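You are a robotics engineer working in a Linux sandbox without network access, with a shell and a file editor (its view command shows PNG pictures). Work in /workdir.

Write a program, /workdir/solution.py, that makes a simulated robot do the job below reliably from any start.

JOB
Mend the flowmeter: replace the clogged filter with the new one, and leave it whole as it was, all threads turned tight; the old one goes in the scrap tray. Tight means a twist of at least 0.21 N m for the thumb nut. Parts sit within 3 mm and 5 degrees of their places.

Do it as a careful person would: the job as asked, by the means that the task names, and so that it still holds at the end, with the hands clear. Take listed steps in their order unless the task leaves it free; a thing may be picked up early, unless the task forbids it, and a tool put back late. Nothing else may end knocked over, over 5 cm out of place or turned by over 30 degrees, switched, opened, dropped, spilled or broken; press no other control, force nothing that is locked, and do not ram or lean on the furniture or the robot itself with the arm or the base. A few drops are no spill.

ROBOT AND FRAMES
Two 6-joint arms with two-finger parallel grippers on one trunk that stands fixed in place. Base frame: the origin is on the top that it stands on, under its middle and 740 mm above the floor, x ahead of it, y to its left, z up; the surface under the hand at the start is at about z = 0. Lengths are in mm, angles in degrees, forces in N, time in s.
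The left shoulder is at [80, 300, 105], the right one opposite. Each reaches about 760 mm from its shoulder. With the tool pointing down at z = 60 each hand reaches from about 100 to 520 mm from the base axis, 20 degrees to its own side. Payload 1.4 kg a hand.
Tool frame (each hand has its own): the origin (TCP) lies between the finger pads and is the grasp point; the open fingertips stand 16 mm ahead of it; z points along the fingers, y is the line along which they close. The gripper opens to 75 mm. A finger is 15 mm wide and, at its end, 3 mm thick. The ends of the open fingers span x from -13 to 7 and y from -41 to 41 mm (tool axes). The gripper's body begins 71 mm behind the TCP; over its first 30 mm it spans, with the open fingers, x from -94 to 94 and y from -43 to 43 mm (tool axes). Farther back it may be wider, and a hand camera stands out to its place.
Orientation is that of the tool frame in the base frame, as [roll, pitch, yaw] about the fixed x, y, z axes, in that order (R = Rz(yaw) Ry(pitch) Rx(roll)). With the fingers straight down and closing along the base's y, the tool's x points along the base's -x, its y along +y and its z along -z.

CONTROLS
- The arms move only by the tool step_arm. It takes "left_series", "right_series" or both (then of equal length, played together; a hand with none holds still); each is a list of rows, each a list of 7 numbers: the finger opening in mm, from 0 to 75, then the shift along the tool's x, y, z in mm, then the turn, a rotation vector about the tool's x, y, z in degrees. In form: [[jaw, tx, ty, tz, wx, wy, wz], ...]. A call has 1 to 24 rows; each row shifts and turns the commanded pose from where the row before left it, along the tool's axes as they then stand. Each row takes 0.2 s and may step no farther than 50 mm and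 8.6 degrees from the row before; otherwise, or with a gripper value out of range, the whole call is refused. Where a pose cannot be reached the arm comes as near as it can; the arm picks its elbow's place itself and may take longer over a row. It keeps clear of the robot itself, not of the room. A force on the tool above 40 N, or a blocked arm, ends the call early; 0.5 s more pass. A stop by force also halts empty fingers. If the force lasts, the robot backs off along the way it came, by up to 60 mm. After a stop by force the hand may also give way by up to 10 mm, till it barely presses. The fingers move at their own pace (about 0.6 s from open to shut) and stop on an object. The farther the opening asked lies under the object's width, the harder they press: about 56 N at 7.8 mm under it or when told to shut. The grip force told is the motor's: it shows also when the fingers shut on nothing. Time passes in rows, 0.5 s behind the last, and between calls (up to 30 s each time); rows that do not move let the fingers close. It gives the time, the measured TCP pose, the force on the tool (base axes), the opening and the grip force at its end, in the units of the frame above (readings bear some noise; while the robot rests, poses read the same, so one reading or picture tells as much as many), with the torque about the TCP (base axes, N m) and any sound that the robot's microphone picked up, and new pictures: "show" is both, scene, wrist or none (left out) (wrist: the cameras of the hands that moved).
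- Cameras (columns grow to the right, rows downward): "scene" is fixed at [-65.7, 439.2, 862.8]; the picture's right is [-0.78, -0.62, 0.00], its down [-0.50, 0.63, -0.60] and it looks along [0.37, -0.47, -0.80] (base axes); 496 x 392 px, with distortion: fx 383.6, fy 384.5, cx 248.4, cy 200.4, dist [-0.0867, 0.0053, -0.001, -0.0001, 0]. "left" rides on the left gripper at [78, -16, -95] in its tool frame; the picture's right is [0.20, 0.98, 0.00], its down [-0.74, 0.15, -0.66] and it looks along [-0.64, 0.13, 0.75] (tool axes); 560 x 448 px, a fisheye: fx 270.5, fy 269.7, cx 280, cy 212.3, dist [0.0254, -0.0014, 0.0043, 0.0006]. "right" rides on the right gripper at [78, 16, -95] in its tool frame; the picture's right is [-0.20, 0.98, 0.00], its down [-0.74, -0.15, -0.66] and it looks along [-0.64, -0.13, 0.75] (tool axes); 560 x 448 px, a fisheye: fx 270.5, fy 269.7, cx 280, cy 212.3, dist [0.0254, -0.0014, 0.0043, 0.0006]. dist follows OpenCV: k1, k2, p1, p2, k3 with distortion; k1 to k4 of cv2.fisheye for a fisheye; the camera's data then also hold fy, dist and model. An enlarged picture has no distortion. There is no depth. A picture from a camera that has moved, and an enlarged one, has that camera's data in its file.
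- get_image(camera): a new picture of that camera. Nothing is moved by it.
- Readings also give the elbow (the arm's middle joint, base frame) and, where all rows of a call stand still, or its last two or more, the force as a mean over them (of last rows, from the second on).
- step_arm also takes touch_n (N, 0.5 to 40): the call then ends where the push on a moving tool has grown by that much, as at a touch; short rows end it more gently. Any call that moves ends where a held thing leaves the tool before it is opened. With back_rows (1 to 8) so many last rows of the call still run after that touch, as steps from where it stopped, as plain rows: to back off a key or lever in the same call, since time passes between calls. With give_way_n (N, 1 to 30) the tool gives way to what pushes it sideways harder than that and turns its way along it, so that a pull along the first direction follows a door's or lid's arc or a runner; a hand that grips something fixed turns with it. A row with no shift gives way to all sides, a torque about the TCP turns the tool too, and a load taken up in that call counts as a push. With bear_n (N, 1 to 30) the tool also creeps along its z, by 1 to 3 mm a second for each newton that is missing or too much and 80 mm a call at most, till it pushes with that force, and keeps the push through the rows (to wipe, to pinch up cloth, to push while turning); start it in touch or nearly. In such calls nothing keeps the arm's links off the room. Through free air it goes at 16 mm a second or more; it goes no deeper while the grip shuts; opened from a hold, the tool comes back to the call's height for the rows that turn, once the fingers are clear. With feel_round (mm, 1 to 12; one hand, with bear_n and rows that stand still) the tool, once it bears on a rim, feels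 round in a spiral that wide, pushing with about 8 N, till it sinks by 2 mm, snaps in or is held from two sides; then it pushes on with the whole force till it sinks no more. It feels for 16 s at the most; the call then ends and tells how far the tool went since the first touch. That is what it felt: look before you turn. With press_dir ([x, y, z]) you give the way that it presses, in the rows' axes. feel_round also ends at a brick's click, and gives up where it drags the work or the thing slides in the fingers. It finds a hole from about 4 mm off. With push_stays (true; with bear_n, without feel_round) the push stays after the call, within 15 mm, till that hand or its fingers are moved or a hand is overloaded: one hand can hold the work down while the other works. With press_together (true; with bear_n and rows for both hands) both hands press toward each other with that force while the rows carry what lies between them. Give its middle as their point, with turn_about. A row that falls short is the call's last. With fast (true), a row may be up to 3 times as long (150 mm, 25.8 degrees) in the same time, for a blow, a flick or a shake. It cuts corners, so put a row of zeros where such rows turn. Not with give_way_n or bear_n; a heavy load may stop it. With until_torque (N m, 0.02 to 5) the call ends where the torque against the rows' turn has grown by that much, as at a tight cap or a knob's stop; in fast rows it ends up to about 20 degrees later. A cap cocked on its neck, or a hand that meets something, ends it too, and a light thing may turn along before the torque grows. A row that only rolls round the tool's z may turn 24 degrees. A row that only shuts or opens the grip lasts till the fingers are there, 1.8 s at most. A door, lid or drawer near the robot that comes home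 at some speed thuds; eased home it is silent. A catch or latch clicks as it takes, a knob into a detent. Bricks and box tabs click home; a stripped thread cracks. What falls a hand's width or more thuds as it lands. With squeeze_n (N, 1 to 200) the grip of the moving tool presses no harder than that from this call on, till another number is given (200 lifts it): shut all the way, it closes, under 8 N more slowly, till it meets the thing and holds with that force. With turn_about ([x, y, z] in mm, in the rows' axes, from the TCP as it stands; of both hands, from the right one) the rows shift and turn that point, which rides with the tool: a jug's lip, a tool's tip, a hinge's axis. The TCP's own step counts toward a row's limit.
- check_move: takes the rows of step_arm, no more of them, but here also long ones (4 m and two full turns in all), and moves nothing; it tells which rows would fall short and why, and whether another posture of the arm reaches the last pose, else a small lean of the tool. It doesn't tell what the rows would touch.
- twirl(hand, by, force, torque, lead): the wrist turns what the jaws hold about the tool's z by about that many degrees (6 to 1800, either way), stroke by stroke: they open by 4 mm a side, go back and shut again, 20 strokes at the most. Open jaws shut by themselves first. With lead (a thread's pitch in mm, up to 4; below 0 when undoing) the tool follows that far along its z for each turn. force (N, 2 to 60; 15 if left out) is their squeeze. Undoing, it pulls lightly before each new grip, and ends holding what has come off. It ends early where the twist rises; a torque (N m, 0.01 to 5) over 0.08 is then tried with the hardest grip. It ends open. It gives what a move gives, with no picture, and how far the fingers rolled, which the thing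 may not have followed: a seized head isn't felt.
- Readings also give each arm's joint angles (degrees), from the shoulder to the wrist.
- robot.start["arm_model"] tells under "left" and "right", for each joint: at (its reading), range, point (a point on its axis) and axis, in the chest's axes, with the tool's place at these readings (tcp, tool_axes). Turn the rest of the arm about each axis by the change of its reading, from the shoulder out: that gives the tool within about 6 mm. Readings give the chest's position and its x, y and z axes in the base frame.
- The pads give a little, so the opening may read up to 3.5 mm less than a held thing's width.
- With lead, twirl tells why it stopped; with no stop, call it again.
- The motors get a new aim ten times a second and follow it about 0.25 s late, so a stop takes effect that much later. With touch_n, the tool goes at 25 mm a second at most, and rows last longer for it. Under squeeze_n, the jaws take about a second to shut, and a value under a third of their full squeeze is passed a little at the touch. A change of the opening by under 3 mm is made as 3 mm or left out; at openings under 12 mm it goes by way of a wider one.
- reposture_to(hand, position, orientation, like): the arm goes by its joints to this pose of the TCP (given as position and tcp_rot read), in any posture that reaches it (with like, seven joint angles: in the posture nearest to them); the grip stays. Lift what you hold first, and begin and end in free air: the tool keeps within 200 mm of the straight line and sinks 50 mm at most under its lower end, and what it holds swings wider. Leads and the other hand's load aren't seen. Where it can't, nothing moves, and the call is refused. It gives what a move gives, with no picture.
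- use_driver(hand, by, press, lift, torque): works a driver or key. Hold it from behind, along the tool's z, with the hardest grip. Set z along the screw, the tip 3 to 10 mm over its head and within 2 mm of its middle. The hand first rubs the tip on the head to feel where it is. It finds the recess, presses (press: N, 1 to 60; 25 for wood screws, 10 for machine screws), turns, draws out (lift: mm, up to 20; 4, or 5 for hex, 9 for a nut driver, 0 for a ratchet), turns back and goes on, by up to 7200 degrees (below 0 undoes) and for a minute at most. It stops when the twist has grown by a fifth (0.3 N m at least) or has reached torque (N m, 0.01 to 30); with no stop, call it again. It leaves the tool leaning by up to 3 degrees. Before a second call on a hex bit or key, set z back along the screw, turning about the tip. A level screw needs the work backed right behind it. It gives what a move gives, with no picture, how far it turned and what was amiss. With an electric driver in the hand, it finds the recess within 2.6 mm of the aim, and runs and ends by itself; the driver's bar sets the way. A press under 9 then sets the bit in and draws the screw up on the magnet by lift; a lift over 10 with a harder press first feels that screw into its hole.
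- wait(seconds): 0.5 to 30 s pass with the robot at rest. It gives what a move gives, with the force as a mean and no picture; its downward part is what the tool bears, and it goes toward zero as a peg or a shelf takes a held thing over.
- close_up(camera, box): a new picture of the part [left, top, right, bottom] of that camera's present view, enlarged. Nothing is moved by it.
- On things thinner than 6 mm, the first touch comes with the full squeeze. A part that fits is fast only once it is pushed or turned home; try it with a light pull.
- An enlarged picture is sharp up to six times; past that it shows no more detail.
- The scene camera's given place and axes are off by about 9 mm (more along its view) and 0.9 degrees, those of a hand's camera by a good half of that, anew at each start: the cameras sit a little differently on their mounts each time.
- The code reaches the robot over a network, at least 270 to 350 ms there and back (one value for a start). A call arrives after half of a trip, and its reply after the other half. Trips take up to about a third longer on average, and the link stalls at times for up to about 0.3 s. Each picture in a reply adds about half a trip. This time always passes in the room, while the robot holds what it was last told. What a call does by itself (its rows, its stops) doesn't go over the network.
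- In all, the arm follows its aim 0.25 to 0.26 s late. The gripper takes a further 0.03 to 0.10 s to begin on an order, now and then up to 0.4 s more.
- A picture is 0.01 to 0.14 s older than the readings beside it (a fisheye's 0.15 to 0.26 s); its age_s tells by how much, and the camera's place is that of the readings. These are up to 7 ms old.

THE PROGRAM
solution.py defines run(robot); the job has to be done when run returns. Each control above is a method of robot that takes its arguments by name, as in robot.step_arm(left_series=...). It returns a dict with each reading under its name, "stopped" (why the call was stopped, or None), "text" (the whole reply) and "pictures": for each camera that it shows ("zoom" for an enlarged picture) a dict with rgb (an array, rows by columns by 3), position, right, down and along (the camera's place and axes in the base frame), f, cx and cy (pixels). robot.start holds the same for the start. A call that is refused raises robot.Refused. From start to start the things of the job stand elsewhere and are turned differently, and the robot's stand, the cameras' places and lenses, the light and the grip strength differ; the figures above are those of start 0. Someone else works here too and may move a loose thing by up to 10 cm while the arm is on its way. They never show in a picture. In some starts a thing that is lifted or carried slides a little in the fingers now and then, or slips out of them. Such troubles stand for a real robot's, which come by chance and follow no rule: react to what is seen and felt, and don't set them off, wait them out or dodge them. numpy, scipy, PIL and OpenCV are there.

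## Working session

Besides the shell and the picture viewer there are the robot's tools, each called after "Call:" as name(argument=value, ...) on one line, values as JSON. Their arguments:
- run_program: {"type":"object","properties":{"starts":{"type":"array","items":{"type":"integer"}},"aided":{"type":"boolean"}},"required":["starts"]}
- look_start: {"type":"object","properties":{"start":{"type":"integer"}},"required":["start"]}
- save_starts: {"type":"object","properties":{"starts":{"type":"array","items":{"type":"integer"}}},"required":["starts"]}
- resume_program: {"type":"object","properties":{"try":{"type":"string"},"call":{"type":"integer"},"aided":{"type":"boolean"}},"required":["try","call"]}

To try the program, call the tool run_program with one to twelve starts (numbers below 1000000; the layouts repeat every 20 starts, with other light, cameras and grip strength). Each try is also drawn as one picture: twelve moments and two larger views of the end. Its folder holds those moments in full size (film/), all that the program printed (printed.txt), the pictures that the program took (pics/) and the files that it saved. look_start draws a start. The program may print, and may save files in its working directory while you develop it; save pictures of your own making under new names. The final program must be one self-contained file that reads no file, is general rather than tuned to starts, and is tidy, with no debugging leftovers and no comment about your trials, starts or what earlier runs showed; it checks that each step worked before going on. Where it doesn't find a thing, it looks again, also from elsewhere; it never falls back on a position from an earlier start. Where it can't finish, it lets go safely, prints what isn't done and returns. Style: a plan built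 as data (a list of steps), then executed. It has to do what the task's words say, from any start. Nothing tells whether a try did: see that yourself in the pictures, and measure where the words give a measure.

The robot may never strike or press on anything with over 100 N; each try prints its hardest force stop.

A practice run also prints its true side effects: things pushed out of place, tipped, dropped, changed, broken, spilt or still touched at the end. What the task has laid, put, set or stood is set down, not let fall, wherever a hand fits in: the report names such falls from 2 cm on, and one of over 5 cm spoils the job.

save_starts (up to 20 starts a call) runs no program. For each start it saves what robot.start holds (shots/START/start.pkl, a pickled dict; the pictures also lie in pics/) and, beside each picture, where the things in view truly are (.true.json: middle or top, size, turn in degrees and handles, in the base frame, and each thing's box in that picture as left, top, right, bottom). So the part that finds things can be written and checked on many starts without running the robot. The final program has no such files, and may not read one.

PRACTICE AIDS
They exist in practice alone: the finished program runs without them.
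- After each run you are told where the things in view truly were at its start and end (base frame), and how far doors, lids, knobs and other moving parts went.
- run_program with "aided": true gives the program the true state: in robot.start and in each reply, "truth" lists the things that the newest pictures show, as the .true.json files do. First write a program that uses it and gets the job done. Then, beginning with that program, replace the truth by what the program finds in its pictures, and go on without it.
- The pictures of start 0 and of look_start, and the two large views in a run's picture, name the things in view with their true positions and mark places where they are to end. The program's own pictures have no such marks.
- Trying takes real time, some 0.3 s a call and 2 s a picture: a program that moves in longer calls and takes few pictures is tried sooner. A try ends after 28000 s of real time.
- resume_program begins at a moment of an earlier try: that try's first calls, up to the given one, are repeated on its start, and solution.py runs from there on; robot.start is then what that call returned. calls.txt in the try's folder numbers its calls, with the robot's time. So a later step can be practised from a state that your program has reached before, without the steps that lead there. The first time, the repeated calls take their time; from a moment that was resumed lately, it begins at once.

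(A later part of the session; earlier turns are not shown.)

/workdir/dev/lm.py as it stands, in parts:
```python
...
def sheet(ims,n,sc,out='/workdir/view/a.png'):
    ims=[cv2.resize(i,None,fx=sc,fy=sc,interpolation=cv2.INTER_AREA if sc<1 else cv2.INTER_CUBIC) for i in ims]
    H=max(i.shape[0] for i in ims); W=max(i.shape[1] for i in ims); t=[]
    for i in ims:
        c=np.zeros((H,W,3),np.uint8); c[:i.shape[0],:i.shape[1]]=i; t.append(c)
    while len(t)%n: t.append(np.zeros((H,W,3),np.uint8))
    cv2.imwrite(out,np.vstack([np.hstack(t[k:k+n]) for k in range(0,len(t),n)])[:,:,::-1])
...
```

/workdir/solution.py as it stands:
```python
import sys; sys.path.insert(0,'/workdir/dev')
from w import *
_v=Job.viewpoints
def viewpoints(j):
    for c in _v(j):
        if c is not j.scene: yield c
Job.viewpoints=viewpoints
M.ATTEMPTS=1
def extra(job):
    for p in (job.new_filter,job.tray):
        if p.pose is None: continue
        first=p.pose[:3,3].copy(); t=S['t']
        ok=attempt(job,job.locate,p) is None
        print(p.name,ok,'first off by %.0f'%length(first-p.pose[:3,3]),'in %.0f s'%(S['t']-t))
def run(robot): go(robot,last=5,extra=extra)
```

View /workdir/view/a.png

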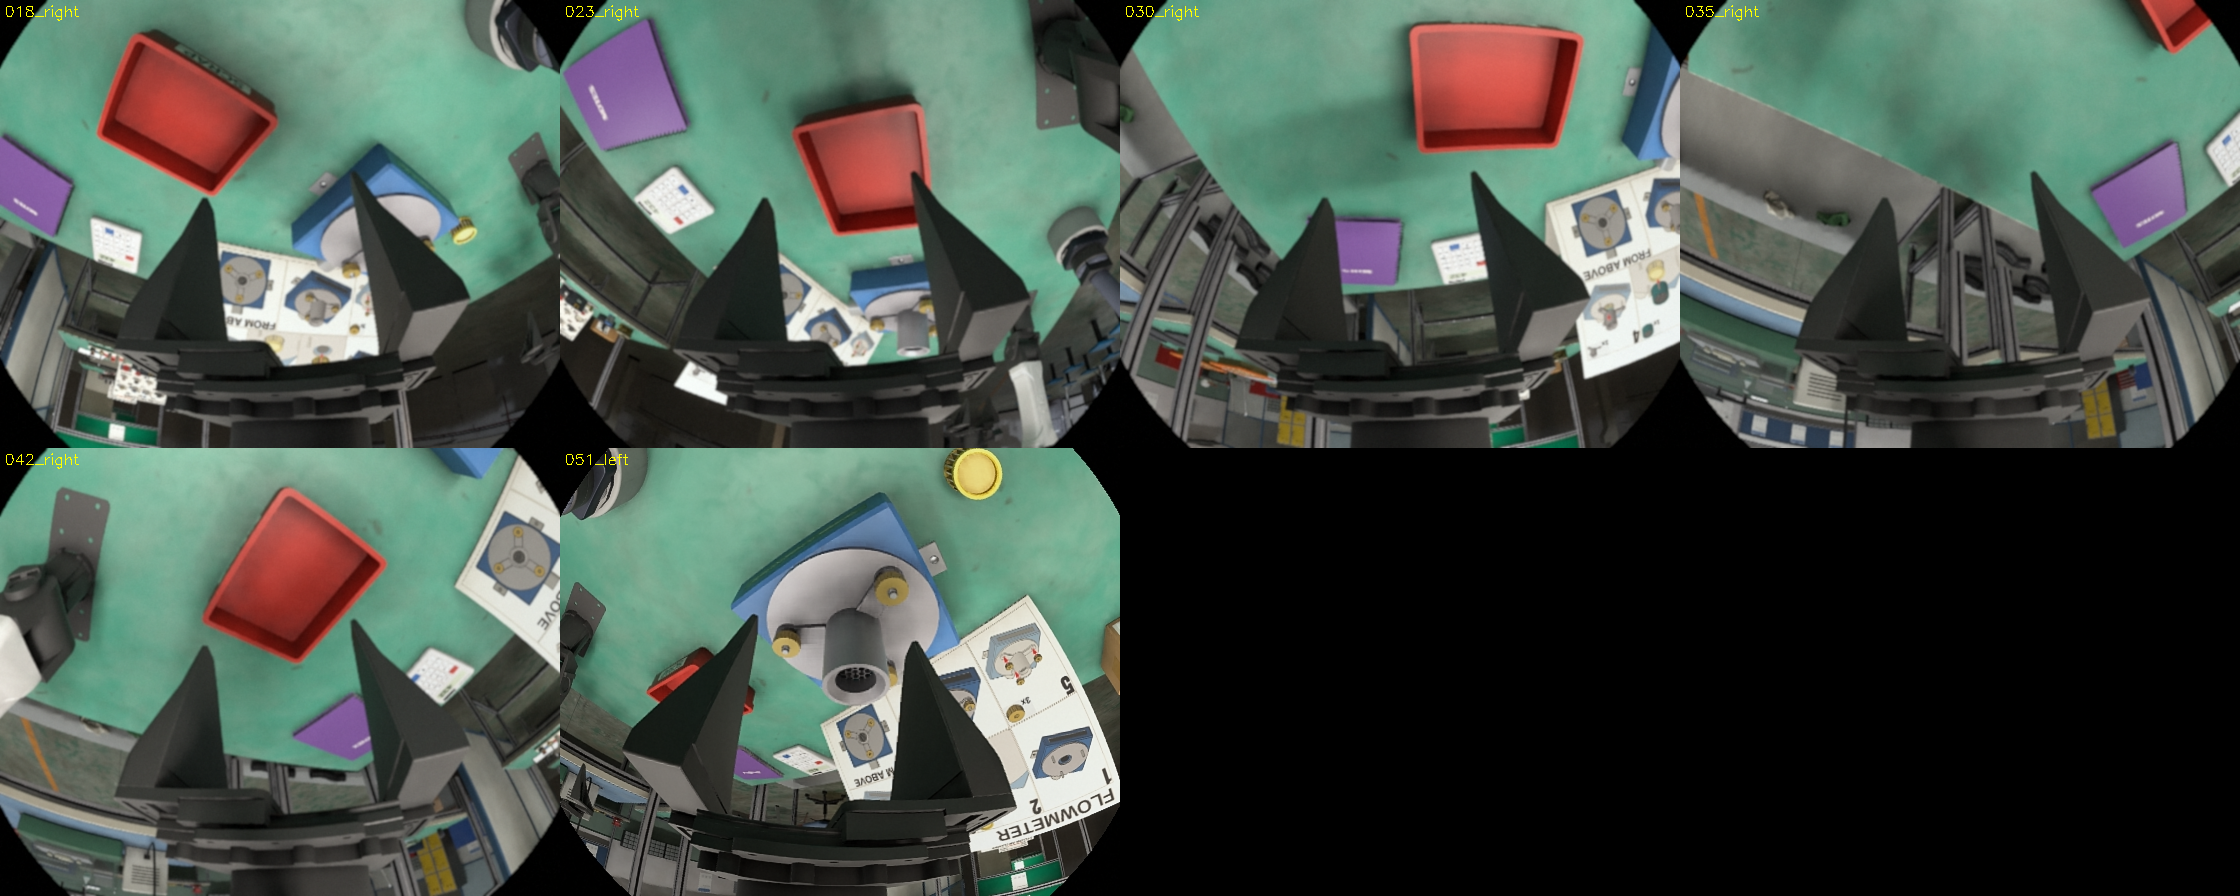

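Call:
run_program(starts=[421,425,427,428,429,431,433,435], aided=true)

```text
start 421: the program ran to its end; ended at 166 s after 89 calls; force stops 0; side effects: none; picture: runs/052_start421/film.png
truly, at the start (base frame, mm): new filter middle [253.0, 562.0, 14.0], turned -53.0 degrees; flow straightener middle [360.0, 250.0, 91.0], turned -90.0 degrees; inlet nozzle middle [377.0, 250.0, 93.0], turned -90.0 degrees; thumb nut middle [428.0, 250.0, 70.0], turned -90.0 degrees; thumb nut middle [326.0, 309.0, 70.0], turned -90.0 degrees; thumb nut middle [326.0, 191.0, 70.0], turned -90.0 degrees; scrap top [284.0, 5.0, 4.0], turned -59.0 degrees; leaflet middle [603.0, 262.0, 133.0], turned -92.0 degrees; notebook middle [640.0, -280.0, 7.0], turned -104.0 degrees; scrap tray middle [284.0, 5.0, 20.0], turned -59.0 degrees; calculator middle [690.0, -90.0, 10.0], turned -84.0 degrees
truly, at the end (base frame, mm): new filter middle [253.0, 562.0, 14.0], turned -53.0 degrees; flow straightener middle [360.0, 250.0, 91.0], turned -90.0 degrees; inlet nozzle middle [377.0, 250.0, 93.0], turned -90.0 degrees; thumb nut middle [428.0, 250.0, 70.0], turned -90.0 degrees; thumb nut middle [326.0, 309.0, 70.0], turned -90.0 degrees; thumb nut middle [326.0, 191.0, 70.0], turned -90.0 degrees; scrap top [284.0, 5.0, 4.0], turned -59.0 degrees; scrap tray middle [284.0, 5.0, 20.0], turned -59.0 degrees; leaflet middle [603.0, 262.0, 133.0], turned -92.0 degrees; calculator middle [690.0, -90.0, 10.0], turned -84.0 degrees
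done t=137
new filter True first off by 7 in 16 s
scrap tray True first off by 5 in 13 s

start 425: the program ran to its end; ended at 123 s after 71 calls; force stops 0; side effects: none; picture: runs/052_start425/film.png
truly, at the start (base frame, mm): new filter middle [320.0, 380.0, 14.0], turned -163.0 degrees; flow straightener middle [260.0, 150.0, 91.0], turned -90.0 degrees; inlet nozzle middle [277.0, 150.0, 93.0], turned -90.0 degrees; thumb nut middle [328.0, 150.0, 70.0], turned -90.0 degrees; thumb nut middle [226.0, 209.0, 70.0], turned -90.0 degrees; thumb nut middle [226.0, 91.0, 70.0], turned -90.0 degrees; scrap top [168.0, -100.0, 4.0], turned -113.0 degrees; notebook middle [540.0, -380.0, 7.0], turned -104.0 degrees; leaflet middle [536.0, 126.0, 133.0], turned -92.0 degrees; calculator middle [590.0, -190.0, 10.0], turned -84.0 degrees; scrap tray middle [168.0, -100.0, 20.0], turned -113.0 degrees; carton middle [580.0, 620.0, 40.0], turned -85.0 degrees
truly, at the end (base frame, mm): new filter middle [320.0, 380.0, 14.0], turned -163.0 degrees; flow straightener middle [260.0, 150.0, 91.0], turned -90.0 degrees; inlet nozzle middle [277.0, 150.0, 93.0], turned -90.0 degrees; thumb nut middle [226.0, 209.0, 70.0], turned -90.0 degrees; thumb nut middle [226.0, 91.0, 70.0], turned -90.0 degrees; scrap top [168.0, -100.0, 4.0], turned -113.0 degrees; scrap tray middle [168.0, -100.0, 20.0], turned -113.0 degrees; notebook middle [540.0, -380.0, 7.0], turned -104.0 degrees; leaflet middle [536.0, 126.0, 133.0], turned -92.0 degrees
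done t=100
new filter True first off by 2 in 12 s
scrap tray True first off by 6 in 11 s

start 427: the program ran to its end; ended at 182 s after 98 calls; force stops 0; side effects: none; picture: runs/052_start427/film.png
truly, at the start (base frame, mm): new filter middle [173.0, 243.0, 14.0], turned -163.0 degrees; flow straightener middle [360.0, 0.0, 91.0], turned -90.0 degrees; inlet nozzle middle [377.0, 0.0, 93.0], turned -90.0 degrees; thumb nut middle [428.0, 0.0, 70.0], turned -90.0 degrees; thumb nut middle [326.0, 59.0, 70.0], turned -90.0 degrees; thumb nut middle [326.0, -59.0, 70.0], turned -90.0 degrees; scrap top [322.0, -293.0, 4.0], turned -85.0 degrees; scrap tray middle [322.0, -293.0, 20.0], turned -85.0 degrees; leaflet middle [630.0, 101.0, 133.0], turned -72.0 degrees; calculator middle [690.0, -340.0, 10.0], turned -84.0 degrees; carton middle [680.0, 470.0, 40.0], turned -85.0 degrees; notebook middle [640.0, -530.0, 7.0], turned -104.0 degrees
truly, at the end (base frame, mm): new filter middle [173.0, 243.0, 14.0], turned -163.0 degrees; flow straightener middle [360.0, 0.0, 91.0], turned -90.0 degrees; inlet nozzle middle [377.0, 0.0, 93.0], turned -90.0 degrees; thumb nut middle [428.0, 0.0, 70.0], turned -90.0 degrees; thumb nut middle [326.0, 59.0, 70.0], turned -90.0 degrees; thumb nut middle [326.0, -59.0, 70.0], turned -90.0 degrees; scrap top [322.0, -293.0, 4.0], turned -85.0 degrees; scrap tray middle [322.0, -293.0, 20.0], turned -85.0 degrees; calculator middle [690.0, -340.0, 10.0], turned -84.0 degrees; notebook middle [640.0, -530.0, 7.0], turned -104.0 degrees
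done t=101
new filter True first off by 5 in 9 s
scrap tray True first off by 1 in 71 s

start 428: the program ran to its end; ended at 211 s after 109 calls; force stops 0; side effects: none; picture: runs/052_start428/film.png
truly, at the start (base frame, mm): new filter middle [402.0, 216.0, 14.0], turned 87.0 degrees; flow straightener middle [360.0, 50.0, 91.0], turned -90.0 degrees; inlet nozzle middle [377.0, 50.0, 93.0], turned -90.0 degrees; thumb nut middle [428.0, 50.0, 70.0], turned -90.0 degrees; thumb nut middle [326.0, 109.0, 70.0], turned -90.0 degrees; thumb nut middle [326.0, -9.0, 70.0], turned -90.0 degrees; scrap top [350.0, -247.0, 4.0], turned -86.0 degrees; scrap tray middle [350.0, -247.0, 20.0], turned -86.0 degrees; calculator middle [690.0, -290.0, 10.0], turned -84.0 degrees; notebook middle [640.0, -480.0, 7.0], turned -104.0 degrees; carton middle [680.0, 520.0, 40.0], turned -85.0 degrees; leaflet middle [667.0, 30.0, 133.0], turned -93.0 degrees
truly, at the end (base frame, mm): new filter middle [402.0, 216.0, 14.0], turned 87.0 degrees; flow straightener middle [360.0, 50.0, 91.0], turned -90.0 degrees; inlet nozzle middle [377.0, 50.0, 93.0], turned -90.0 degrees; thumb nut middle [428.0, 50.0, 70.0], turned -90.0 degrees; thumb nut middle [326.0, 109.0, 70.0], turned -90.0 degrees; scrap top [350.0, -247.0, 4.0], turned -86.0 degrees; scrap tray middle [350.0, -247.0, 20.0], turned -86.0 degrees; calculator middle [690.0, -290.0, 10.0], turned -84.0 degrees; notebook middle [640.0, -480.0, 7.0], turned -104.0 degrees; leaflet middle [667.0, 30.0, 133.0], turned -93.0 degrees
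done t=128
new filter True first off by 5 in 17 s
scrap tray True first off by 11 in 66 s

start 429: the program ran to its end; ended at 206 s after 115 calls; force stops 0; side effects: none; picture: runs/052_start429/film.png
truly, at the start (base frame, mm): new filter middle [215.0, 125.0, 14.0], turned 53.0 degrees; flow straightener middle [360.0, 0.0, 91.0], turned -90.0 degrees; inlet nozzle middle [377.0, 0.0, 93.0], turned -90.0 degrees; thumb nut middle [428.0, 0.0, 70.0], turned -90.0 degrees; thumb nut middle [326.0, 59.0, 70.0], turned -90.0 degrees; thumb nut middle [326.0, -59.0, 70.0], turned -90.0 degrees; scrap top [347.0, -224.0, 4.0], turned -97.0 degrees; scrap tray middle [347.0, -224.0, 20.0], turned -97.0 degrees; calculator middle [690.0, -340.0, 10.0], turned -84.0 degrees; carton middle [680.0, 470.0, 40.0], turned -85.0 degrees; leaflet middle [642.0, -33.0, 133.0], turned -93.0 degrees; notebook middle [640.0, -530.0, 7.0], turned -104.0 degrees
truly, at the end (base frame, mm): new filter middle [215.0, 125.0, 14.0], turned 53.0 degrees; flow straightener middle [360.0, 0.0, 91.0], turned -90.0 degrees; inlet nozzle middle [377.0, 0.0, 93.0], turned -90.0 degrees; thumb nut middle [428.0, 0.0, 70.0], turned -90.0 degrees; thumb nut middle [326.0, 59.0, 70.0], turned -90.0 degrees; thumb nut middle [326.0, -59.0, 70.0], turned -90.0 degrees; scrap top [347.0, -224.0, 4.0], turned -97.0 degrees; scrap tray middle [347.0, -224.0, 20.0], turned -97.0 degrees; leaflet middle [642.0, -33.0, 133.0], turned -93.0 degrees; calculator middle [690.0, -340.0, 10.0], turned -84.0 degrees
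done t=141
new filter True first off by 12 in 55 s
scrap tray True first off by 4 in 10 s

start 431: the program ran to its end; ended at 130 s after 73 calls; force stops 0; side effects: none; picture: runs/052_start431/film.png
truly, at the start (base frame, mm): new filter middle [194.0, 522.0, 14.0], turned 78.0 degrees; flow straightener middle [259.0, 250.0, 91.0], turned -89.0 degrees; inlet nozzle middle [276.0, 250.0, 93.0], turned -90.0 degrees; thumb nut middle [328.0, 250.0, 70.0], turned -90.0 degrees; thumb nut middle [226.0, 309.0, 70.0], turned -90.0 degrees; thumb nut middle [226.0, 191.0, 70.0], turned -90.0 degrees; scrap top [171.0, -30.0, 4.0], turned -126.0 degrees; leaflet middle [505.0, 349.0, 133.0], turned -98.0 degrees; notebook middle [540.0, -280.0, 7.0], turned -104.0 degrees; calculator middle [590.0, -90.0, 10.0], turned -84.0 degrees; scrap tray middle [171.0, -30.0, 20.0], turned -126.0 degrees
truly, at the end (base frame, mm): new filter middle [194.0, 522.0, 14.0], turned 78.0 degrees; flow straightener middle [259.0, 250.0, 91.0], turned -89.0 degrees; inlet nozzle middle [276.0, 250.0, 93.0], turned -90.0 degrees; thumb nut middle [328.0, 250.0, 70.0], turned -90.0 degrees; thumb nut middle [226.0, 309.0, 70.0], turned -90.0 degrees; thumb nut middle [226.0, 191.0, 70.0], turned -90.0 degrees; scrap top [171.0, -30.0, 4.0], turned -126.0 degrees; scrap tray middle [171.0, -30.0, 20.0], turned -126.0 degrees; calculator middle [590.0, -90.0, 10.0], turned -84.0 degrees
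done t=99
new filter True first off by 5 in 14 s
scrap tray True first off by 4 in 16 s

start 433: the program ran to its end; ended at 212 s after 115 calls; force stops 0; side effects: none; picture: runs/052_start433/film.png
truly, at the start (base frame, mm): new filter middle [229.0, 167.0, 14.0], turned 123.0 degrees; flow straightener middle [360.0, 0.0, 91.0], turned -90.0 degrees; inlet nozzle middle [377.0, 0.0, 93.0], turned -90.0 degrees; thumb nut middle [428.0, 0.0, 70.0], turned -90.0 degrees; thumb nut middle [326.0, 59.0, 70.0], turned -90.0 degrees; thumb nut middle [326.0, -59.0, 70.0], turned -90.0 degrees; scrap top [398.0, -270.0, 4.0], turned -94.0 degrees; scrap tray middle [398.0, -270.0, 20.0], turned -94.0 degrees; calculator middle [690.0, -340.0, 10.0], turned -84.0 degrees; carton middle [680.0, 470.0, 40.0], turned -85.0 degrees; leaflet middle [667.0, 78.0, 133.0], turned -88.0 degrees; notebook middle [640.0, -530.0, 7.0], turned -104.0 degrees
truly, at the end (base frame, mm): new filter middle [229.0, 167.0, 14.0], turned 123.0 degrees; flow straightener middle [360.0, 0.0, 91.0], turned -90.0 degrees; inlet nozzle middle [377.0, 0.0, 93.0], turned -90.0 degrees; thumb nut middle [428.0, 0.0, 70.0], turned -90.0 degrees; thumb nut middle [326.0, 59.0, 70.0], turned -90.0 degrees; thumb nut middle [326.0, -59.0, 70.0], turned -90.0 degrees; scrap top [398.0, -270.0, 4.0], turned -94.0 degrees; scrap tray middle [398.0, -270.0, 20.0], turned -94.0 degrees; calculator middle [690.0, -340.0, 10.0], turned -84.0 degrees; notebook middle [640.0, -530.0, 7.0], turned -104.0 degrees; leaflet middle [667.0, 78.0, 133.0], turned -88.0 degrees
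done t=136
new filter True first off by 11 in 55 s
scrap tray True first off by 21 in 20 s

start 435: the program ran to its end; ended at 195 s after 119 calls; force stops 0; side effects: none; picture: runs/052_start435/film.png
truly, at the start (base frame, mm): new filter middle [143.0, 200.0, 14.0], turned 146.0 degrees; flow straightener middle [310.0, 200.0, 91.0], turned -90.0 degrees; inlet nozzle middle [327.0, 200.0, 93.0], turned -90.0 degrees; thumb nut middle [378.0, 200.0, 70.0], turned -90.0 degrees; thumb nut middle [276.0, 259.0, 70.0], turned -90.0 degrees; thumb nut middle [276.0, 141.0, 70.0], turned -90.0 degrees; scrap top [192.0, -45.0, 4.0], turned -63.0 degrees; leaflet middle [626.0, 315.0, 133.0], turned -88.0 degrees; notebook middle [590.0, -330.0, 7.0], turned -104.0 degrees; calculator middle [640.0, -140.0, 10.0], turned -84.0 degrees; scrap tray middle [192.0, -45.0, 20.0], turned -63.0 degrees; carton middle [630.0, 670.0, 40.0], turned -85.0 degrees
truly, at the end (base frame, mm): new filter middle [143.0, 200.0, 14.0], turned 146.0 degrees; flow straightener middle [310.0, 200.0, 91.0], turned -90.0 degrees; inlet nozzle middle [327.0, 200.0, 93.0], turned -90.0 degrees; thumb nut middle [378.0, 200.0, 70.0], turned -90.0 degrees; thumb nut middle [276.0, 259.0, 70.0], turned -90.0 degrees; thumb nut middle [276.0, 141.0, 70.0], turned -90.0 degrees; scrap top [192.0, -45.0, 4.0], turned -63.0 degrees; scrap tray middle [192.0, -45.0, 20.0], turned -63.0 degrees
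done t=131
new filter True first off by 3 in 55 s
scrap tray True first off by 4 in 8 s
```

```bash
cd /workdir && python3 - <<'EOF'
import glob,cv2,numpy as np,os,sys
sys.path.insert(0,'dev'); from lm import sheet,lab
L=sorted(glob.glob('runs/050_start329/pics/*_zoom.png'),key=lambda f:int(os.path.basename(f).split('_')[0])); ims=[]
for f in L:
    i=cv2.imread(f)[...,::-1].astype(float); h,w=i.shape[:2]; c=np.log(i[h//4:3*h//4,w//4:3*w//4]+14)
    teal=((c[...,0]-c[...,1]<-0.5)&(abs(c[...,2]-c[...,1])<0.1)).mean()
    if teal>0.04: ims.append(lab(cv2.resize(i.astype(np.uint8),(230,230)),os.path.basename(f)[:-9]))
print(len(ims)); sheet(ims[:32],8,1)
EOF
```

```text
17
```

View /workdir/view/a.png

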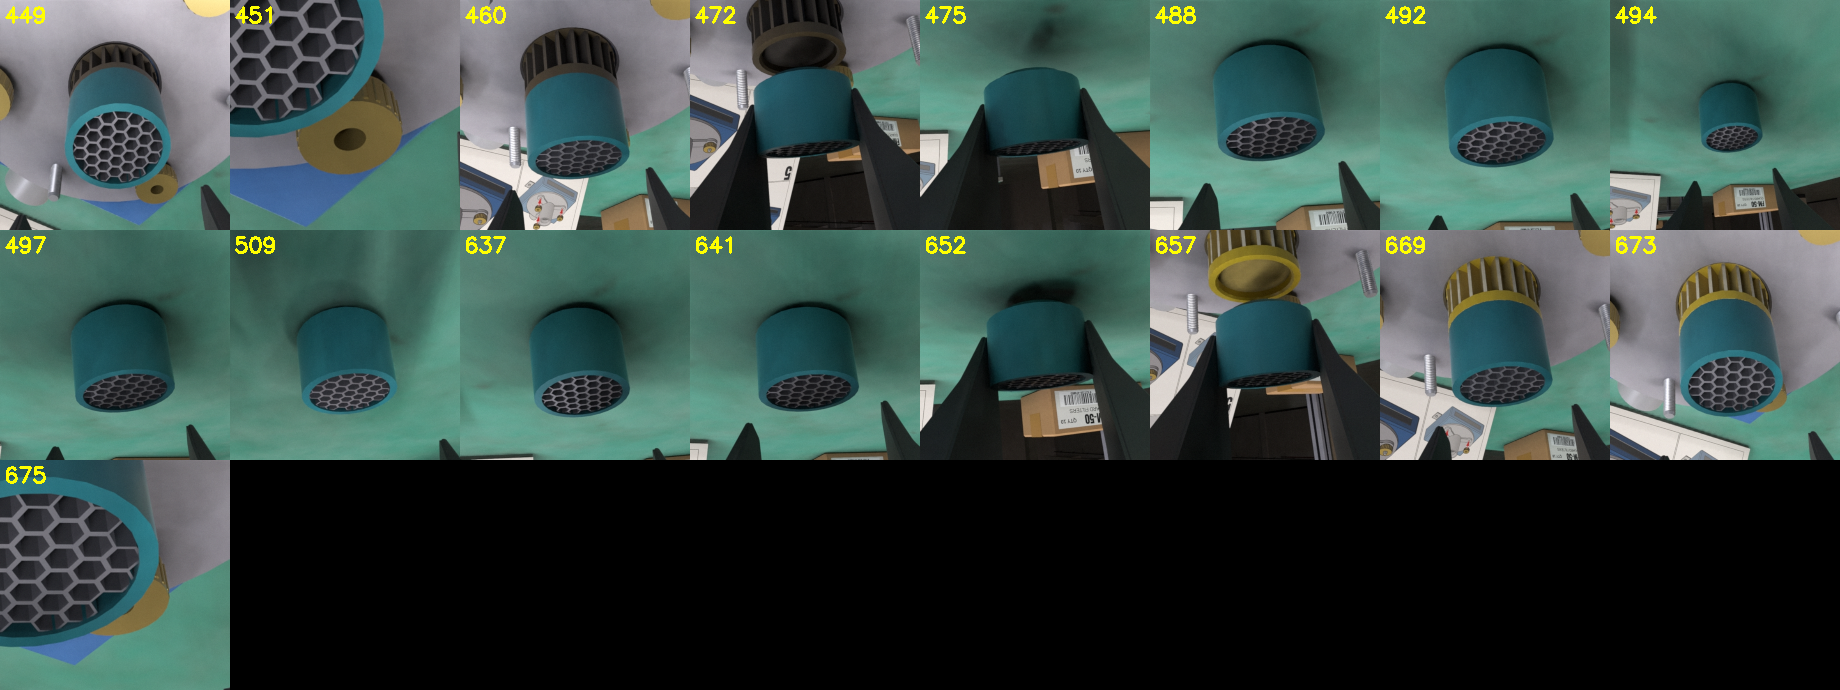

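```bash
cd /workdir && cat dev/sol_inject2.py && cp dev/sol_inject2.py solution.py
```

```text
import sys; sys.path.insert(0,'/workdir/dev')
from w import *
def run(robot):
    inject2(robot,dict(nut=.35,filter=.35,straightener=.35,nozzle=.35),4); go(robot)
```

Call:
run_program(starts=[441,444,447,450,452,454,456,459], aided=true)

```text
start 441: the program ran to its end; ended at 1986 s after 1063 calls; force stops 0; side effects: none; picture: runs/053_start441/film.png
truly, at the start (base frame, mm): new filter middle [253.0, 562.0, 14.0], turned -53.0 degrees; flow straightener middle [360.0, 250.0, 91.0], turned -90.0 degrees; inlet nozzle middle [377.0, 250.0, 93.0], turned -90.0 degrees; thumb nut middle [428.0, 250.0, 70.0], turned -90.0 degrees; thumb nut middle [326.0, 309.0, 70.0], turned -90.0 degrees; thumb nut middle [326.0, 191.0, 70.0], turned -90.0 degrees; scrap top [284.0, 5.0, 4.0], turned -59.0 degrees; leaflet middle [603.0, 262.0, 133.0], turned -92.0 degrees; notebook middle [640.0, -280.0, 7.0], turned -104.0 degrees; scrap tray middle [284.0, 5.0, 20.0], turned -59.0 degrees; calculator middle [690.0, -90.0, 10.0], turned -84.0 degrees
truly, at the end (base frame, mm): inlet nozzle middle [376.0, 250.0, 93.0], turned -90.0 degrees; thumb nut middle [428.0, 250.0, 70.0], turned 91.0 degrees; thumb nut middle [326.0, 309.0, 70.0], turned 85.0 degrees; thumb nut middle [326.0, 191.0, 70.0], turned 172.0 degrees; clogged filter middle [283.0, 6.0, 18.0], turned -132.0 degrees; scrap top [284.0, 5.0, 4.0], turned -59.0 degrees
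Trouble: the thumb nut 1 slipped from the fingers
Trouble: the thumb nut 3 slipped from the fingers
Trouble: the thumb nut 3 slipped from the fingers
Trouble: the flow straightener slipped from the fingers
done t=1986

start 444: the program ran to its end; ended at 2068 s after 1105 calls; force stops 0; side effects: none; picture: runs/053_start444/film.png
truly, at the start (base frame, mm): new filter middle [354.0, 286.0, 14.0], turned 35.0 degrees; flow straightener middle [360.0, 100.0, 91.0], turned -90.0 degrees; inlet nozzle middle [377.0, 100.0, 93.0], turned -90.0 degrees; thumb nut middle [428.0, 100.0, 70.0], turned -90.0 degrees; thumb nut middle [326.0, 159.0, 70.0], turned -90.0 degrees; thumb nut middle [326.0, 41.0, 70.0], turned -90.0 degrees; scrap top [342.0, -217.0, 4.0], turned -62.0 degrees; scrap tray middle [342.0, -217.0, 20.0], turned -62.0 degrees; notebook middle [640.0, -430.0, 7.0], turned -104.0 degrees; leaflet middle [628.0, 79.0, 133.0], turned -91.0 degrees; calculator middle [690.0, -240.0, 10.0], turned -84.0 degrees; carton middle [680.0, 570.0, 40.0], turned -85.0 degrees
truly, at the end (base frame, mm): flow straightener middle [360.0, 100.0, 91.0], turned -88.0 degrees; inlet nozzle middle [377.0, 100.0, 93.0], turned -90.0 degrees; thumb nut middle [428.0, 100.0, 70.0], turned -48.0 degrees; thumb nut middle [326.0, 159.0, 70.0], turned 46.0 degrees; thumb nut middle [326.0, 41.0, 70.0], turned -161.0 degrees; clogged filter middle [344.0, -216.0, 18.0], turned -95.0 degrees; scrap top [342.0, -217.0, 4.0], turned -62.0 degrees; scrap tray middle [342.0, -217.0, 20.0], turned -62.0 degrees
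Trouble: row 1 steps farther than a row can; nothing moved
Trouble: the clogged filter slipped from the fingers
Trouble: the clogged filter slipped from the fingers
Trouble: the flow straightener slipped from the fingers
Trouble: the thumb nut 1 slipped from the fingers
Trouble: the left hand is held back
done t=2068

start 447: the program ran to its end; ended at 2128 s after 1137 calls; force stops 0; side effects: none; picture: runs/053_start447/film.png
truly, at the start (base frame, mm): new filter middle [173.0, 243.0, 14.0], turned -163.0 degrees; flow straightener middle [360.0, 0.0, 91.0], turned -90.0 degrees; inlet nozzle middle [377.0, 0.0, 93.0], turned -90.0 degrees; thumb nut middle [428.0, 0.0, 70.0], turned -90.0 degrees; thumb nut middle [326.0, 59.0, 70.0], turned -90.0 degrees; thumb nut middle [326.0, -59.0, 70.0], turned -90.0 degrees; scrap top [322.0, -293.0, 4.0], turned -85.0 degrees; scrap tray middle [322.0, -293.0, 20.0], turned -85.0 degrees; leaflet middle [630.0, 101.0, 133.0], turned -72.0 degrees; calculator middle [690.0, -340.0, 10.0], turned -84.0 degrees; carton middle [680.0, 470.0, 40.0], turned -85.0 degrees; notebook middle [640.0, -530.0, 7.0], turned -104.0 degrees
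truly, at the end (base frame, mm): flow straightener middle [359.0, 0.0, 91.0], turned -91.0 degrees; inlet nozzle middle [376.0, 0.0, 93.0], turned -90.0 degrees; thumb nut middle [428.0, 0.0, 70.0], turned -149.0 degrees; thumb nut middle [326.0, 59.0, 70.0], turned 173.0 degrees; thumb nut middle [326.0, -59.0, 70.0], turned -87.0 degrees; clogged filter middle [321.0, -294.0, 18.0], turned -135.0 degrees; scrap top [322.0, -293.0, 4.0], turned -85.0 degrees; scrap tray middle [322.0, -293.0, 20.0], turned -85.0 degrees
Trouble: the inlet nozzle slipped from the fingers
Trouble: the inlet nozzle slipped from the fingers
Trouble: the inlet nozzle slipped from the fingers
done t=2128

start 450: the program did not end by itself; ended at 7955 s after 2766 calls; force stops 0; side effects: none; picture: runs/053_start450/film.png
truly, at the start (base frame, mm): new filter middle [264.0, 364.0, 14.0], turned 163.0 degrees; flow straightener middle [260.0, 150.0, 91.0], turned -90.0 degrees; inlet nozzle middle [277.0, 150.0, 93.0], turned -90.0 degrees; thumb nut middle [328.0, 150.0, 70.0], turned -90.0 degrees; thumb nut middle [226.0, 209.0, 70.0], turned -90.0 degrees; thumb nut middle [226.0, 91.0, 70.0], turned -90.0 degrees; scrap top [265.0, -160.0, 4.0], turned -92.0 degrees; notebook middle [540.0, -380.0, 7.0], turned -104.0 degrees; scrap tray middle [265.0, -160.0, 20.0], turned -92.0 degrees; leaflet middle [561.0, 113.0, 133.0], turned -96.0 degrees; calculator middle [590.0, -190.0, 10.0], turned -84.0 degrees; carton middle [580.0, 620.0, 40.0], turned -85.0 degrees
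truly, at the end (base frame, mm): new filter middle [260.0, 149.0, 64.0], turned 105.0 degrees; flow straightener middle [260.0, 150.0, 91.0], turned -82.0 degrees; inlet nozzle middle [408.0, 350.0, 37.0], turned -3.0 degrees; thumb nut middle [295.0, 208.0, 64.0], turned -86.0 degrees; thumb nut middle [192.0, 149.0, 64.0], turned -90.0 degrees; thumb nut middle [295.0, 91.0, 64.0], turned -35.0 degrees; clogged filter middle [265.0, -161.0, 18.0], turned -115.0 degrees; scrap top [265.0, -160.0, 4.0], turned -92.0 degrees; scrap tray middle [265.0, -160.0, 20.0], turned -92.0 degrees; notebook middle [540.0, -380.0, 7.0], turned -104.0 degrees; carton middle [580.0, 620.0, 40.0], turned -85.0 degrees
Trouble: the inlet nozzle slipped from the fingers
Trouble: the inlet nozzle slipped from the fingers
Trouble: the inlet nozzle is not to be seen
Trouble: the inlet nozzle is not to be seen
Trouble: the inlet nozzle is not to be seen
Trouble: the inlet nozzle is not to be seen
Trouble: the thumb nut 1 slipped from the fingers
Trouble: the inlet nozzle is not to be seen
Trouble: the inlet nozzle is no longer where it was
Trouble: the inlet nozzle is not to be seen
Trouble: the inlet nozzle is not to be seen
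Trouble: the inlet nozzle is not to be seen
Trouble: the inlet nozzle is not to be seen
NOT DONE fit the inlet nozzle

start 452: the program ran to its end; ended at 1964 s after 1100 calls; force stops 0; side effects: none; picture: runs/053_start452/film.png
truly, at the start (base frame, mm): new filter middle [203.0, 227.0, 14.0], turned 29.0 degrees; flow straightener middle [360.0, 250.0, 91.0], turned -90.0 degrees; inlet nozzle middle [377.0, 250.0, 93.0], turned -90.0 degrees; thumb nut middle [428.0, 250.0, 70.0], turned -90.0 degrees; thumb nut middle [326.0, 309.0, 70.0], turned -90.0 degrees; thumb nut middle [326.0, 191.0, 70.0], turned -90.0 degrees; scrap top [223.0, 60.0, 4.0], turned -91.0 degrees; leaflet middle [625.0, 300.0, 133.0], turned -84.0 degrees; notebook middle [640.0, -280.0, 7.0], turned -104.0 degrees; scrap tray middle [223.0, 60.0, 20.0], turned -91.0 degrees; calculator middle [690.0, -90.0, 10.0], turned -84.0 degrees
truly, at the end (base frame, mm): flow straightener middle [360.0, 250.0, 91.0], turned -85.0 degrees; inlet nozzle middle [378.0, 250.0, 93.0], turned -90.0 degrees; thumb nut middle [428.0, 250.0, 70.0], turned 95.0 degrees; thumb nut middle [326.0, 309.0, 70.0], turned -80.0 degrees; thumb nut middle [326.0, 191.0, 70.0], turned -158.0 degrees; clogged filter middle [222.0, 60.0, 18.0], turned -140.0 degrees; scrap top [223.0, 60.0, 4.0], turned -91.0 degrees
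Trouble: the inlet nozzle slipped from the fingers
Trouble: the inlet nozzle slipped from the fingers
Trouble: the left hand is held back
Trouble: the clogged filter slipped from the fingers
Trouble: the new filter slipped from the fingers
done t=1964

start 454: the program ran to its end; ended at 1904 s after 1107 calls; force stops 0; side effects: none; picture: runs/053_start454/film.png
truly, at the start (base frame, mm): new filter middle [269.0, 446.0, 14.0], turned -163.0 degrees; flow straightener middle [310.0, 250.0, 91.0], turned -90.0 degrees; inlet nozzle middle [327.0, 249.0, 93.0], turned -91.0 degrees; thumb nut middle [276.0, 309.0, 70.0], turned -90.0 degrees; thumb nut middle [276.0, 191.0, 70.0], turned -90.0 degrees; scrap top [330.0, -69.0, 4.0], turned -59.0 degrees; notebook middle [590.0, -280.0, 7.0], turned -104.0 degrees; leaflet middle [544.0, 270.0, 133.0], turned -91.0 degrees; scrap tray middle [330.0, -69.0, 20.0], turned -59.0 degrees; calculator middle [640.0, -90.0, 10.0], turned -84.0 degrees
truly, at the end (base frame, mm): inlet nozzle middle [327.0, 251.0, 93.0], turned -90.0 degrees; thumb nut middle [378.0, 250.0, 70.0], turned 103.0 degrees; thumb nut middle [276.0, 309.0, 70.0], turned -62.0 degrees; thumb nut middle [276.0, 191.0, 70.0], turned 76.0 degrees; clogged filter middle [330.0, -69.0, 18.0], turned -132.0 degrees; scrap top [330.0, -69.0, 4.0], turned -59.0 degrees; leaflet middle [544.0, 270.0, 133.0], turned -91.0 degrees
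Trouble: the thumb nut 1 slipped from the fingers
Trouble: the clogged filter slipped from the fingers
Trouble: the clogged filter slipped from the fingers
Trouble: the clogged filter slipped from the fingers
done t=1904

start 456: the program ran to its end; ended at 2161 s after 1114 calls; force stops 0; side effects: none; picture: runs/053_start456/film.png
truly, at the start (base frame, mm): new filter middle [299.0, 312.0, 14.0], turned -57.0 degrees; flow straightener middle [360.0, 100.0, 91.0], turned -90.0 degrees; inlet nozzle middle [377.0, 100.0, 93.0], turned -90.0 degrees; thumb nut middle [428.0, 100.0, 70.0], turned -90.0 degrees; thumb nut middle [326.0, 159.0, 70.0], turned -90.0 degrees; thumb nut middle [326.0, 41.0, 70.0], turned -90.0 degrees; scrap top [360.0, -210.0, 4.0], turned -88.0 degrees; scrap tray middle [360.0, -210.0, 20.0], turned -88.0 degrees; notebook middle [640.0, -430.0, 7.0], turned -104.0 degrees; leaflet middle [637.0, 97.0, 133.0], turned -82.0 degrees; calculator middle [690.0, -240.0, 10.0], turned -84.0 degrees; carton middle [680.0, 570.0, 40.0], turned -85.0 degrees
truly, at the end (base frame, mm): flow straightener middle [360.0, 100.0, 91.0], turned -87.0 degrees; inlet nozzle middle [376.0, 99.0, 93.0], turned -90.0 degrees; thumb nut middle [428.0, 100.0, 70.0], turned 163.0 degrees; thumb nut middle [326.0, 159.0, 70.0], turned 4.0 degrees; thumb nut middle [326.0, 41.0, 70.0], turned 158.0 degrees; clogged filter middle [363.0, -210.0, 18.0], turned -126.0 degrees; scrap top [360.0, -210.0, 4.0], turned -88.0 degrees; scrap tray middle [360.0, -210.0, 20.0], turned -88.0 degrees
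Trouble: the thumb nut 1 slipped from the fingers
Trouble: the thumb nut 2 slipped from the fingers
Trouble: the thumb nut 2 slipped from the fingers
Trouble: the new filter is no longer where it was
done t=2160

start 459: the program ran to its end; ended at 1929 s after 1092 calls; force stops 0; side effects: none; picture: runs/053_start459/film.png
truly, at the start (base frame, mm): new filter middle [286.0, 503.0, 14.0], turned -43.0 degrees; flow straightener middle [360.0, 250.0, 91.0], turned -90.0 degrees; inlet nozzle middle [377.0, 250.0, 93.0], turned -90.0 degrees; thumb nut middle [428.0, 250.0, 70.0], turned -90.0 degrees; thumb nut middle [326.0, 309.0, 70.0], turned -90.0 degrees; thumb nut middle [326.0, 191.0, 70.0], turned -90.0 degrees; scrap top [313.0, 31.0, 4.0], turned -106.0 degrees; leaflet middle [609.0, 302.0, 133.0], turned -81.0 degrees; notebook middle [640.0, -280.0, 7.0], turned -104.0 degrees; scrap tray middle [313.0, 31.0, 20.0], turned -106.0 degrees; calculator middle [690.0, -90.0, 10.0], turned -84.0 degrees
truly, at the end (base frame, mm): inlet nozzle middle [377.0, 251.0, 93.0], turned -90.0 degrees; thumb nut middle [428.0, 250.0, 70.0], turned 86.0 degrees; thumb nut middle [326.0, 309.0, 70.0], turned 101.0 degrees; thumb nut middle [326.0, 191.0, 70.0], turned 77.0 degrees
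Trouble: the thumb nut 2 slipped from the fingers
Trouble: the clogged filter slipped from the fingers
Trouble: row 1 steps farther than a row can; nothing moved
Trouble: the inlet nozzle slipped from the fingers
Trouble: the thumb nut 2 slipped from the fingers
done t=1929
```

```bash
cd /workdir; tail -3 runs/053_start450/printed.txt; tail -2 runs/053_start450/calls.txt; grep -nE "MARK|INJECT|EXC locate" runs/053_start450/trace.txt | cut -c1-140 | tail -32; for s in 444 459; do grep -B3 -m1 "steps farther" runs/053_start$s/trace.txt | cut -c1-170; done; grep "sight clogged" runs/053_start459/trace.txt | tail -2 | cut -c1-170;  grep "sight scrap" runs/053_start459/trace.txt | tail -1 | cut -c1-170
```

```text
Trouble: the inlet nozzle is not to be seen
Trouble: the inlet nozzle is not to be seen
NOT DONE fit the inlet nozzle
2765 7950.6 s check_move
2766 7955.0 s step_arm
1:   0.0  == MARK (0, 'raise the hands') call 0 rt 0
6:  14.3  == MARK (1, 'find the flowmeter') call 8 rt 11
10:  16.0  == MARK (2, 'calibrate the nearer arm') call 12 rt 18
25:  54.0  == MARK (3, 'find the new filter') call 35 rt 57
29:  59.9  == MARK (4, 'find the scrap tray') call 39 rt 64
58: 139.2  == MARK (5, 'take off thumb nut 1') call 81 rt 171
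120: 361.3  == MARK (6, 'take off thumb nut 2') call 182 rt 410
173: 583.9  == MARK (7, 'take off thumb nut 3') call 295 rt 674
225: 778.1  == MARK (8, 'take off the inlet nozzle') call 388 rt 886
268: 844.6   !! INJECTED DROP inlet nozzle [ -0.6  -0.1 130.3] lean 0 row 0 of 1
308: 920.5   !! INJECTED DROP inlet nozzle [ 16.6  27.3 132. ] lean 0 row 1 of 21
444:1443.3    EXC locate Failed('the inlet nozzle is not to be seen')
634:2158.8   EXC locate Failed('the inlet nozzle is not to be seen')
842:2920.1   EXC locate Failed('the inlet nozzle is not to be seen')
995:3501.4   EXC locate Failed('the inlet nozzle is not to be seen')
1113:3981.6  == MARK (9, 'take off the flow straightener') call 1396 rt 5315
1147:4040.4   !! INJECTED DROP thumb nut 1 [35.2 58.2 75.3] lean 0 row 0 of 1
1204:4130.1   !! INJECTED DROP flow straightener [ 0.5  0.4 94.1] lean 0 row 0 of 1
1218:4157.0  == MARK (10, 'put the clogged filter in the scrap tray') call 1505 rt 5486
1276:4237.1  == MARK (11, 'fit the new filter') call 1569 rt 5562
1328:4304.6  == MARK (12, 'fit the flow straightener') call 1624 rt 5625
1376:4368.3  == MARK (13, 'fit the inlet nozzle') call 1673 rt 5687
1565:4998.5   EXC locate Failed('the inlet nozzle is not to be seen')
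1862:5937.2   EXC locate Failed('the inlet nozzle is not to be seen')
2057:6676.4   EXC locate Failed('the inlet nozzle is not to be seen')
2253:7390.6   EXC locate Failed('the inlet nozzle is not to be seen')
2397:7909.9   EXC locate Failed('the inlet nozzle is not to be seen')
 851.7   check_hold True #139 share 0.75 n 218 [ -15.1 -309.   112.8] lean 11.7 yaw -15.4 hold [ 6.2  0.3 26.3] err[ 0.1 -1.3 -0.9] yaw -15.0 tilt 9
 851.7   !! INJECTED DROP clogged filter [ -12.5 -313.    21. ] lean 0 row 3 of 5
 857.0   grip (0,) 45.1 52.6
 857.0   EXC move Refused('row 1 steps farther than a row can; nothing moved')
 941.7   check_hold True #392 share 0.94 n 234 [ -47.1 -217.9  114.7] lean 9.4 yaw -16.8 hold [ 1.9 -0.2 24. ] err[-2.1 -0.9  0.1] yaw -17.0 tilt 10
 941.7   !! INJECTED DROP clogged filter [ -46.9 -219.4   44.2] lean 2 row 3 of 6
 946.8   grip (0,) 45.3 53.8
 946.8   EXC move Refused('row 1 steps farther than a row can; nothing moved')
1028.6   sight clogged filter left True #517 share 0.96 n 205 P0 [ 0.1  1.2 50.2] -0.1 err[ 0.1  0.2 -0.2] yaw 4.0 tilt 0
1075.3   sight clogged filter left True #522 share 0.78 n 218 P0 [ -47.6 -219.7    4.2] -37.5 err[ 0.4  0.3 -0.2] yaw -33.0 tilt 0
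1070.2   sight scrap tray left True #521 share 0.85 n 145 P0 [ -46.3 -217.7   -0.2] 74.4 err[ 0.7  1.3 -0.2] yaw -16.0 tilt 0
```

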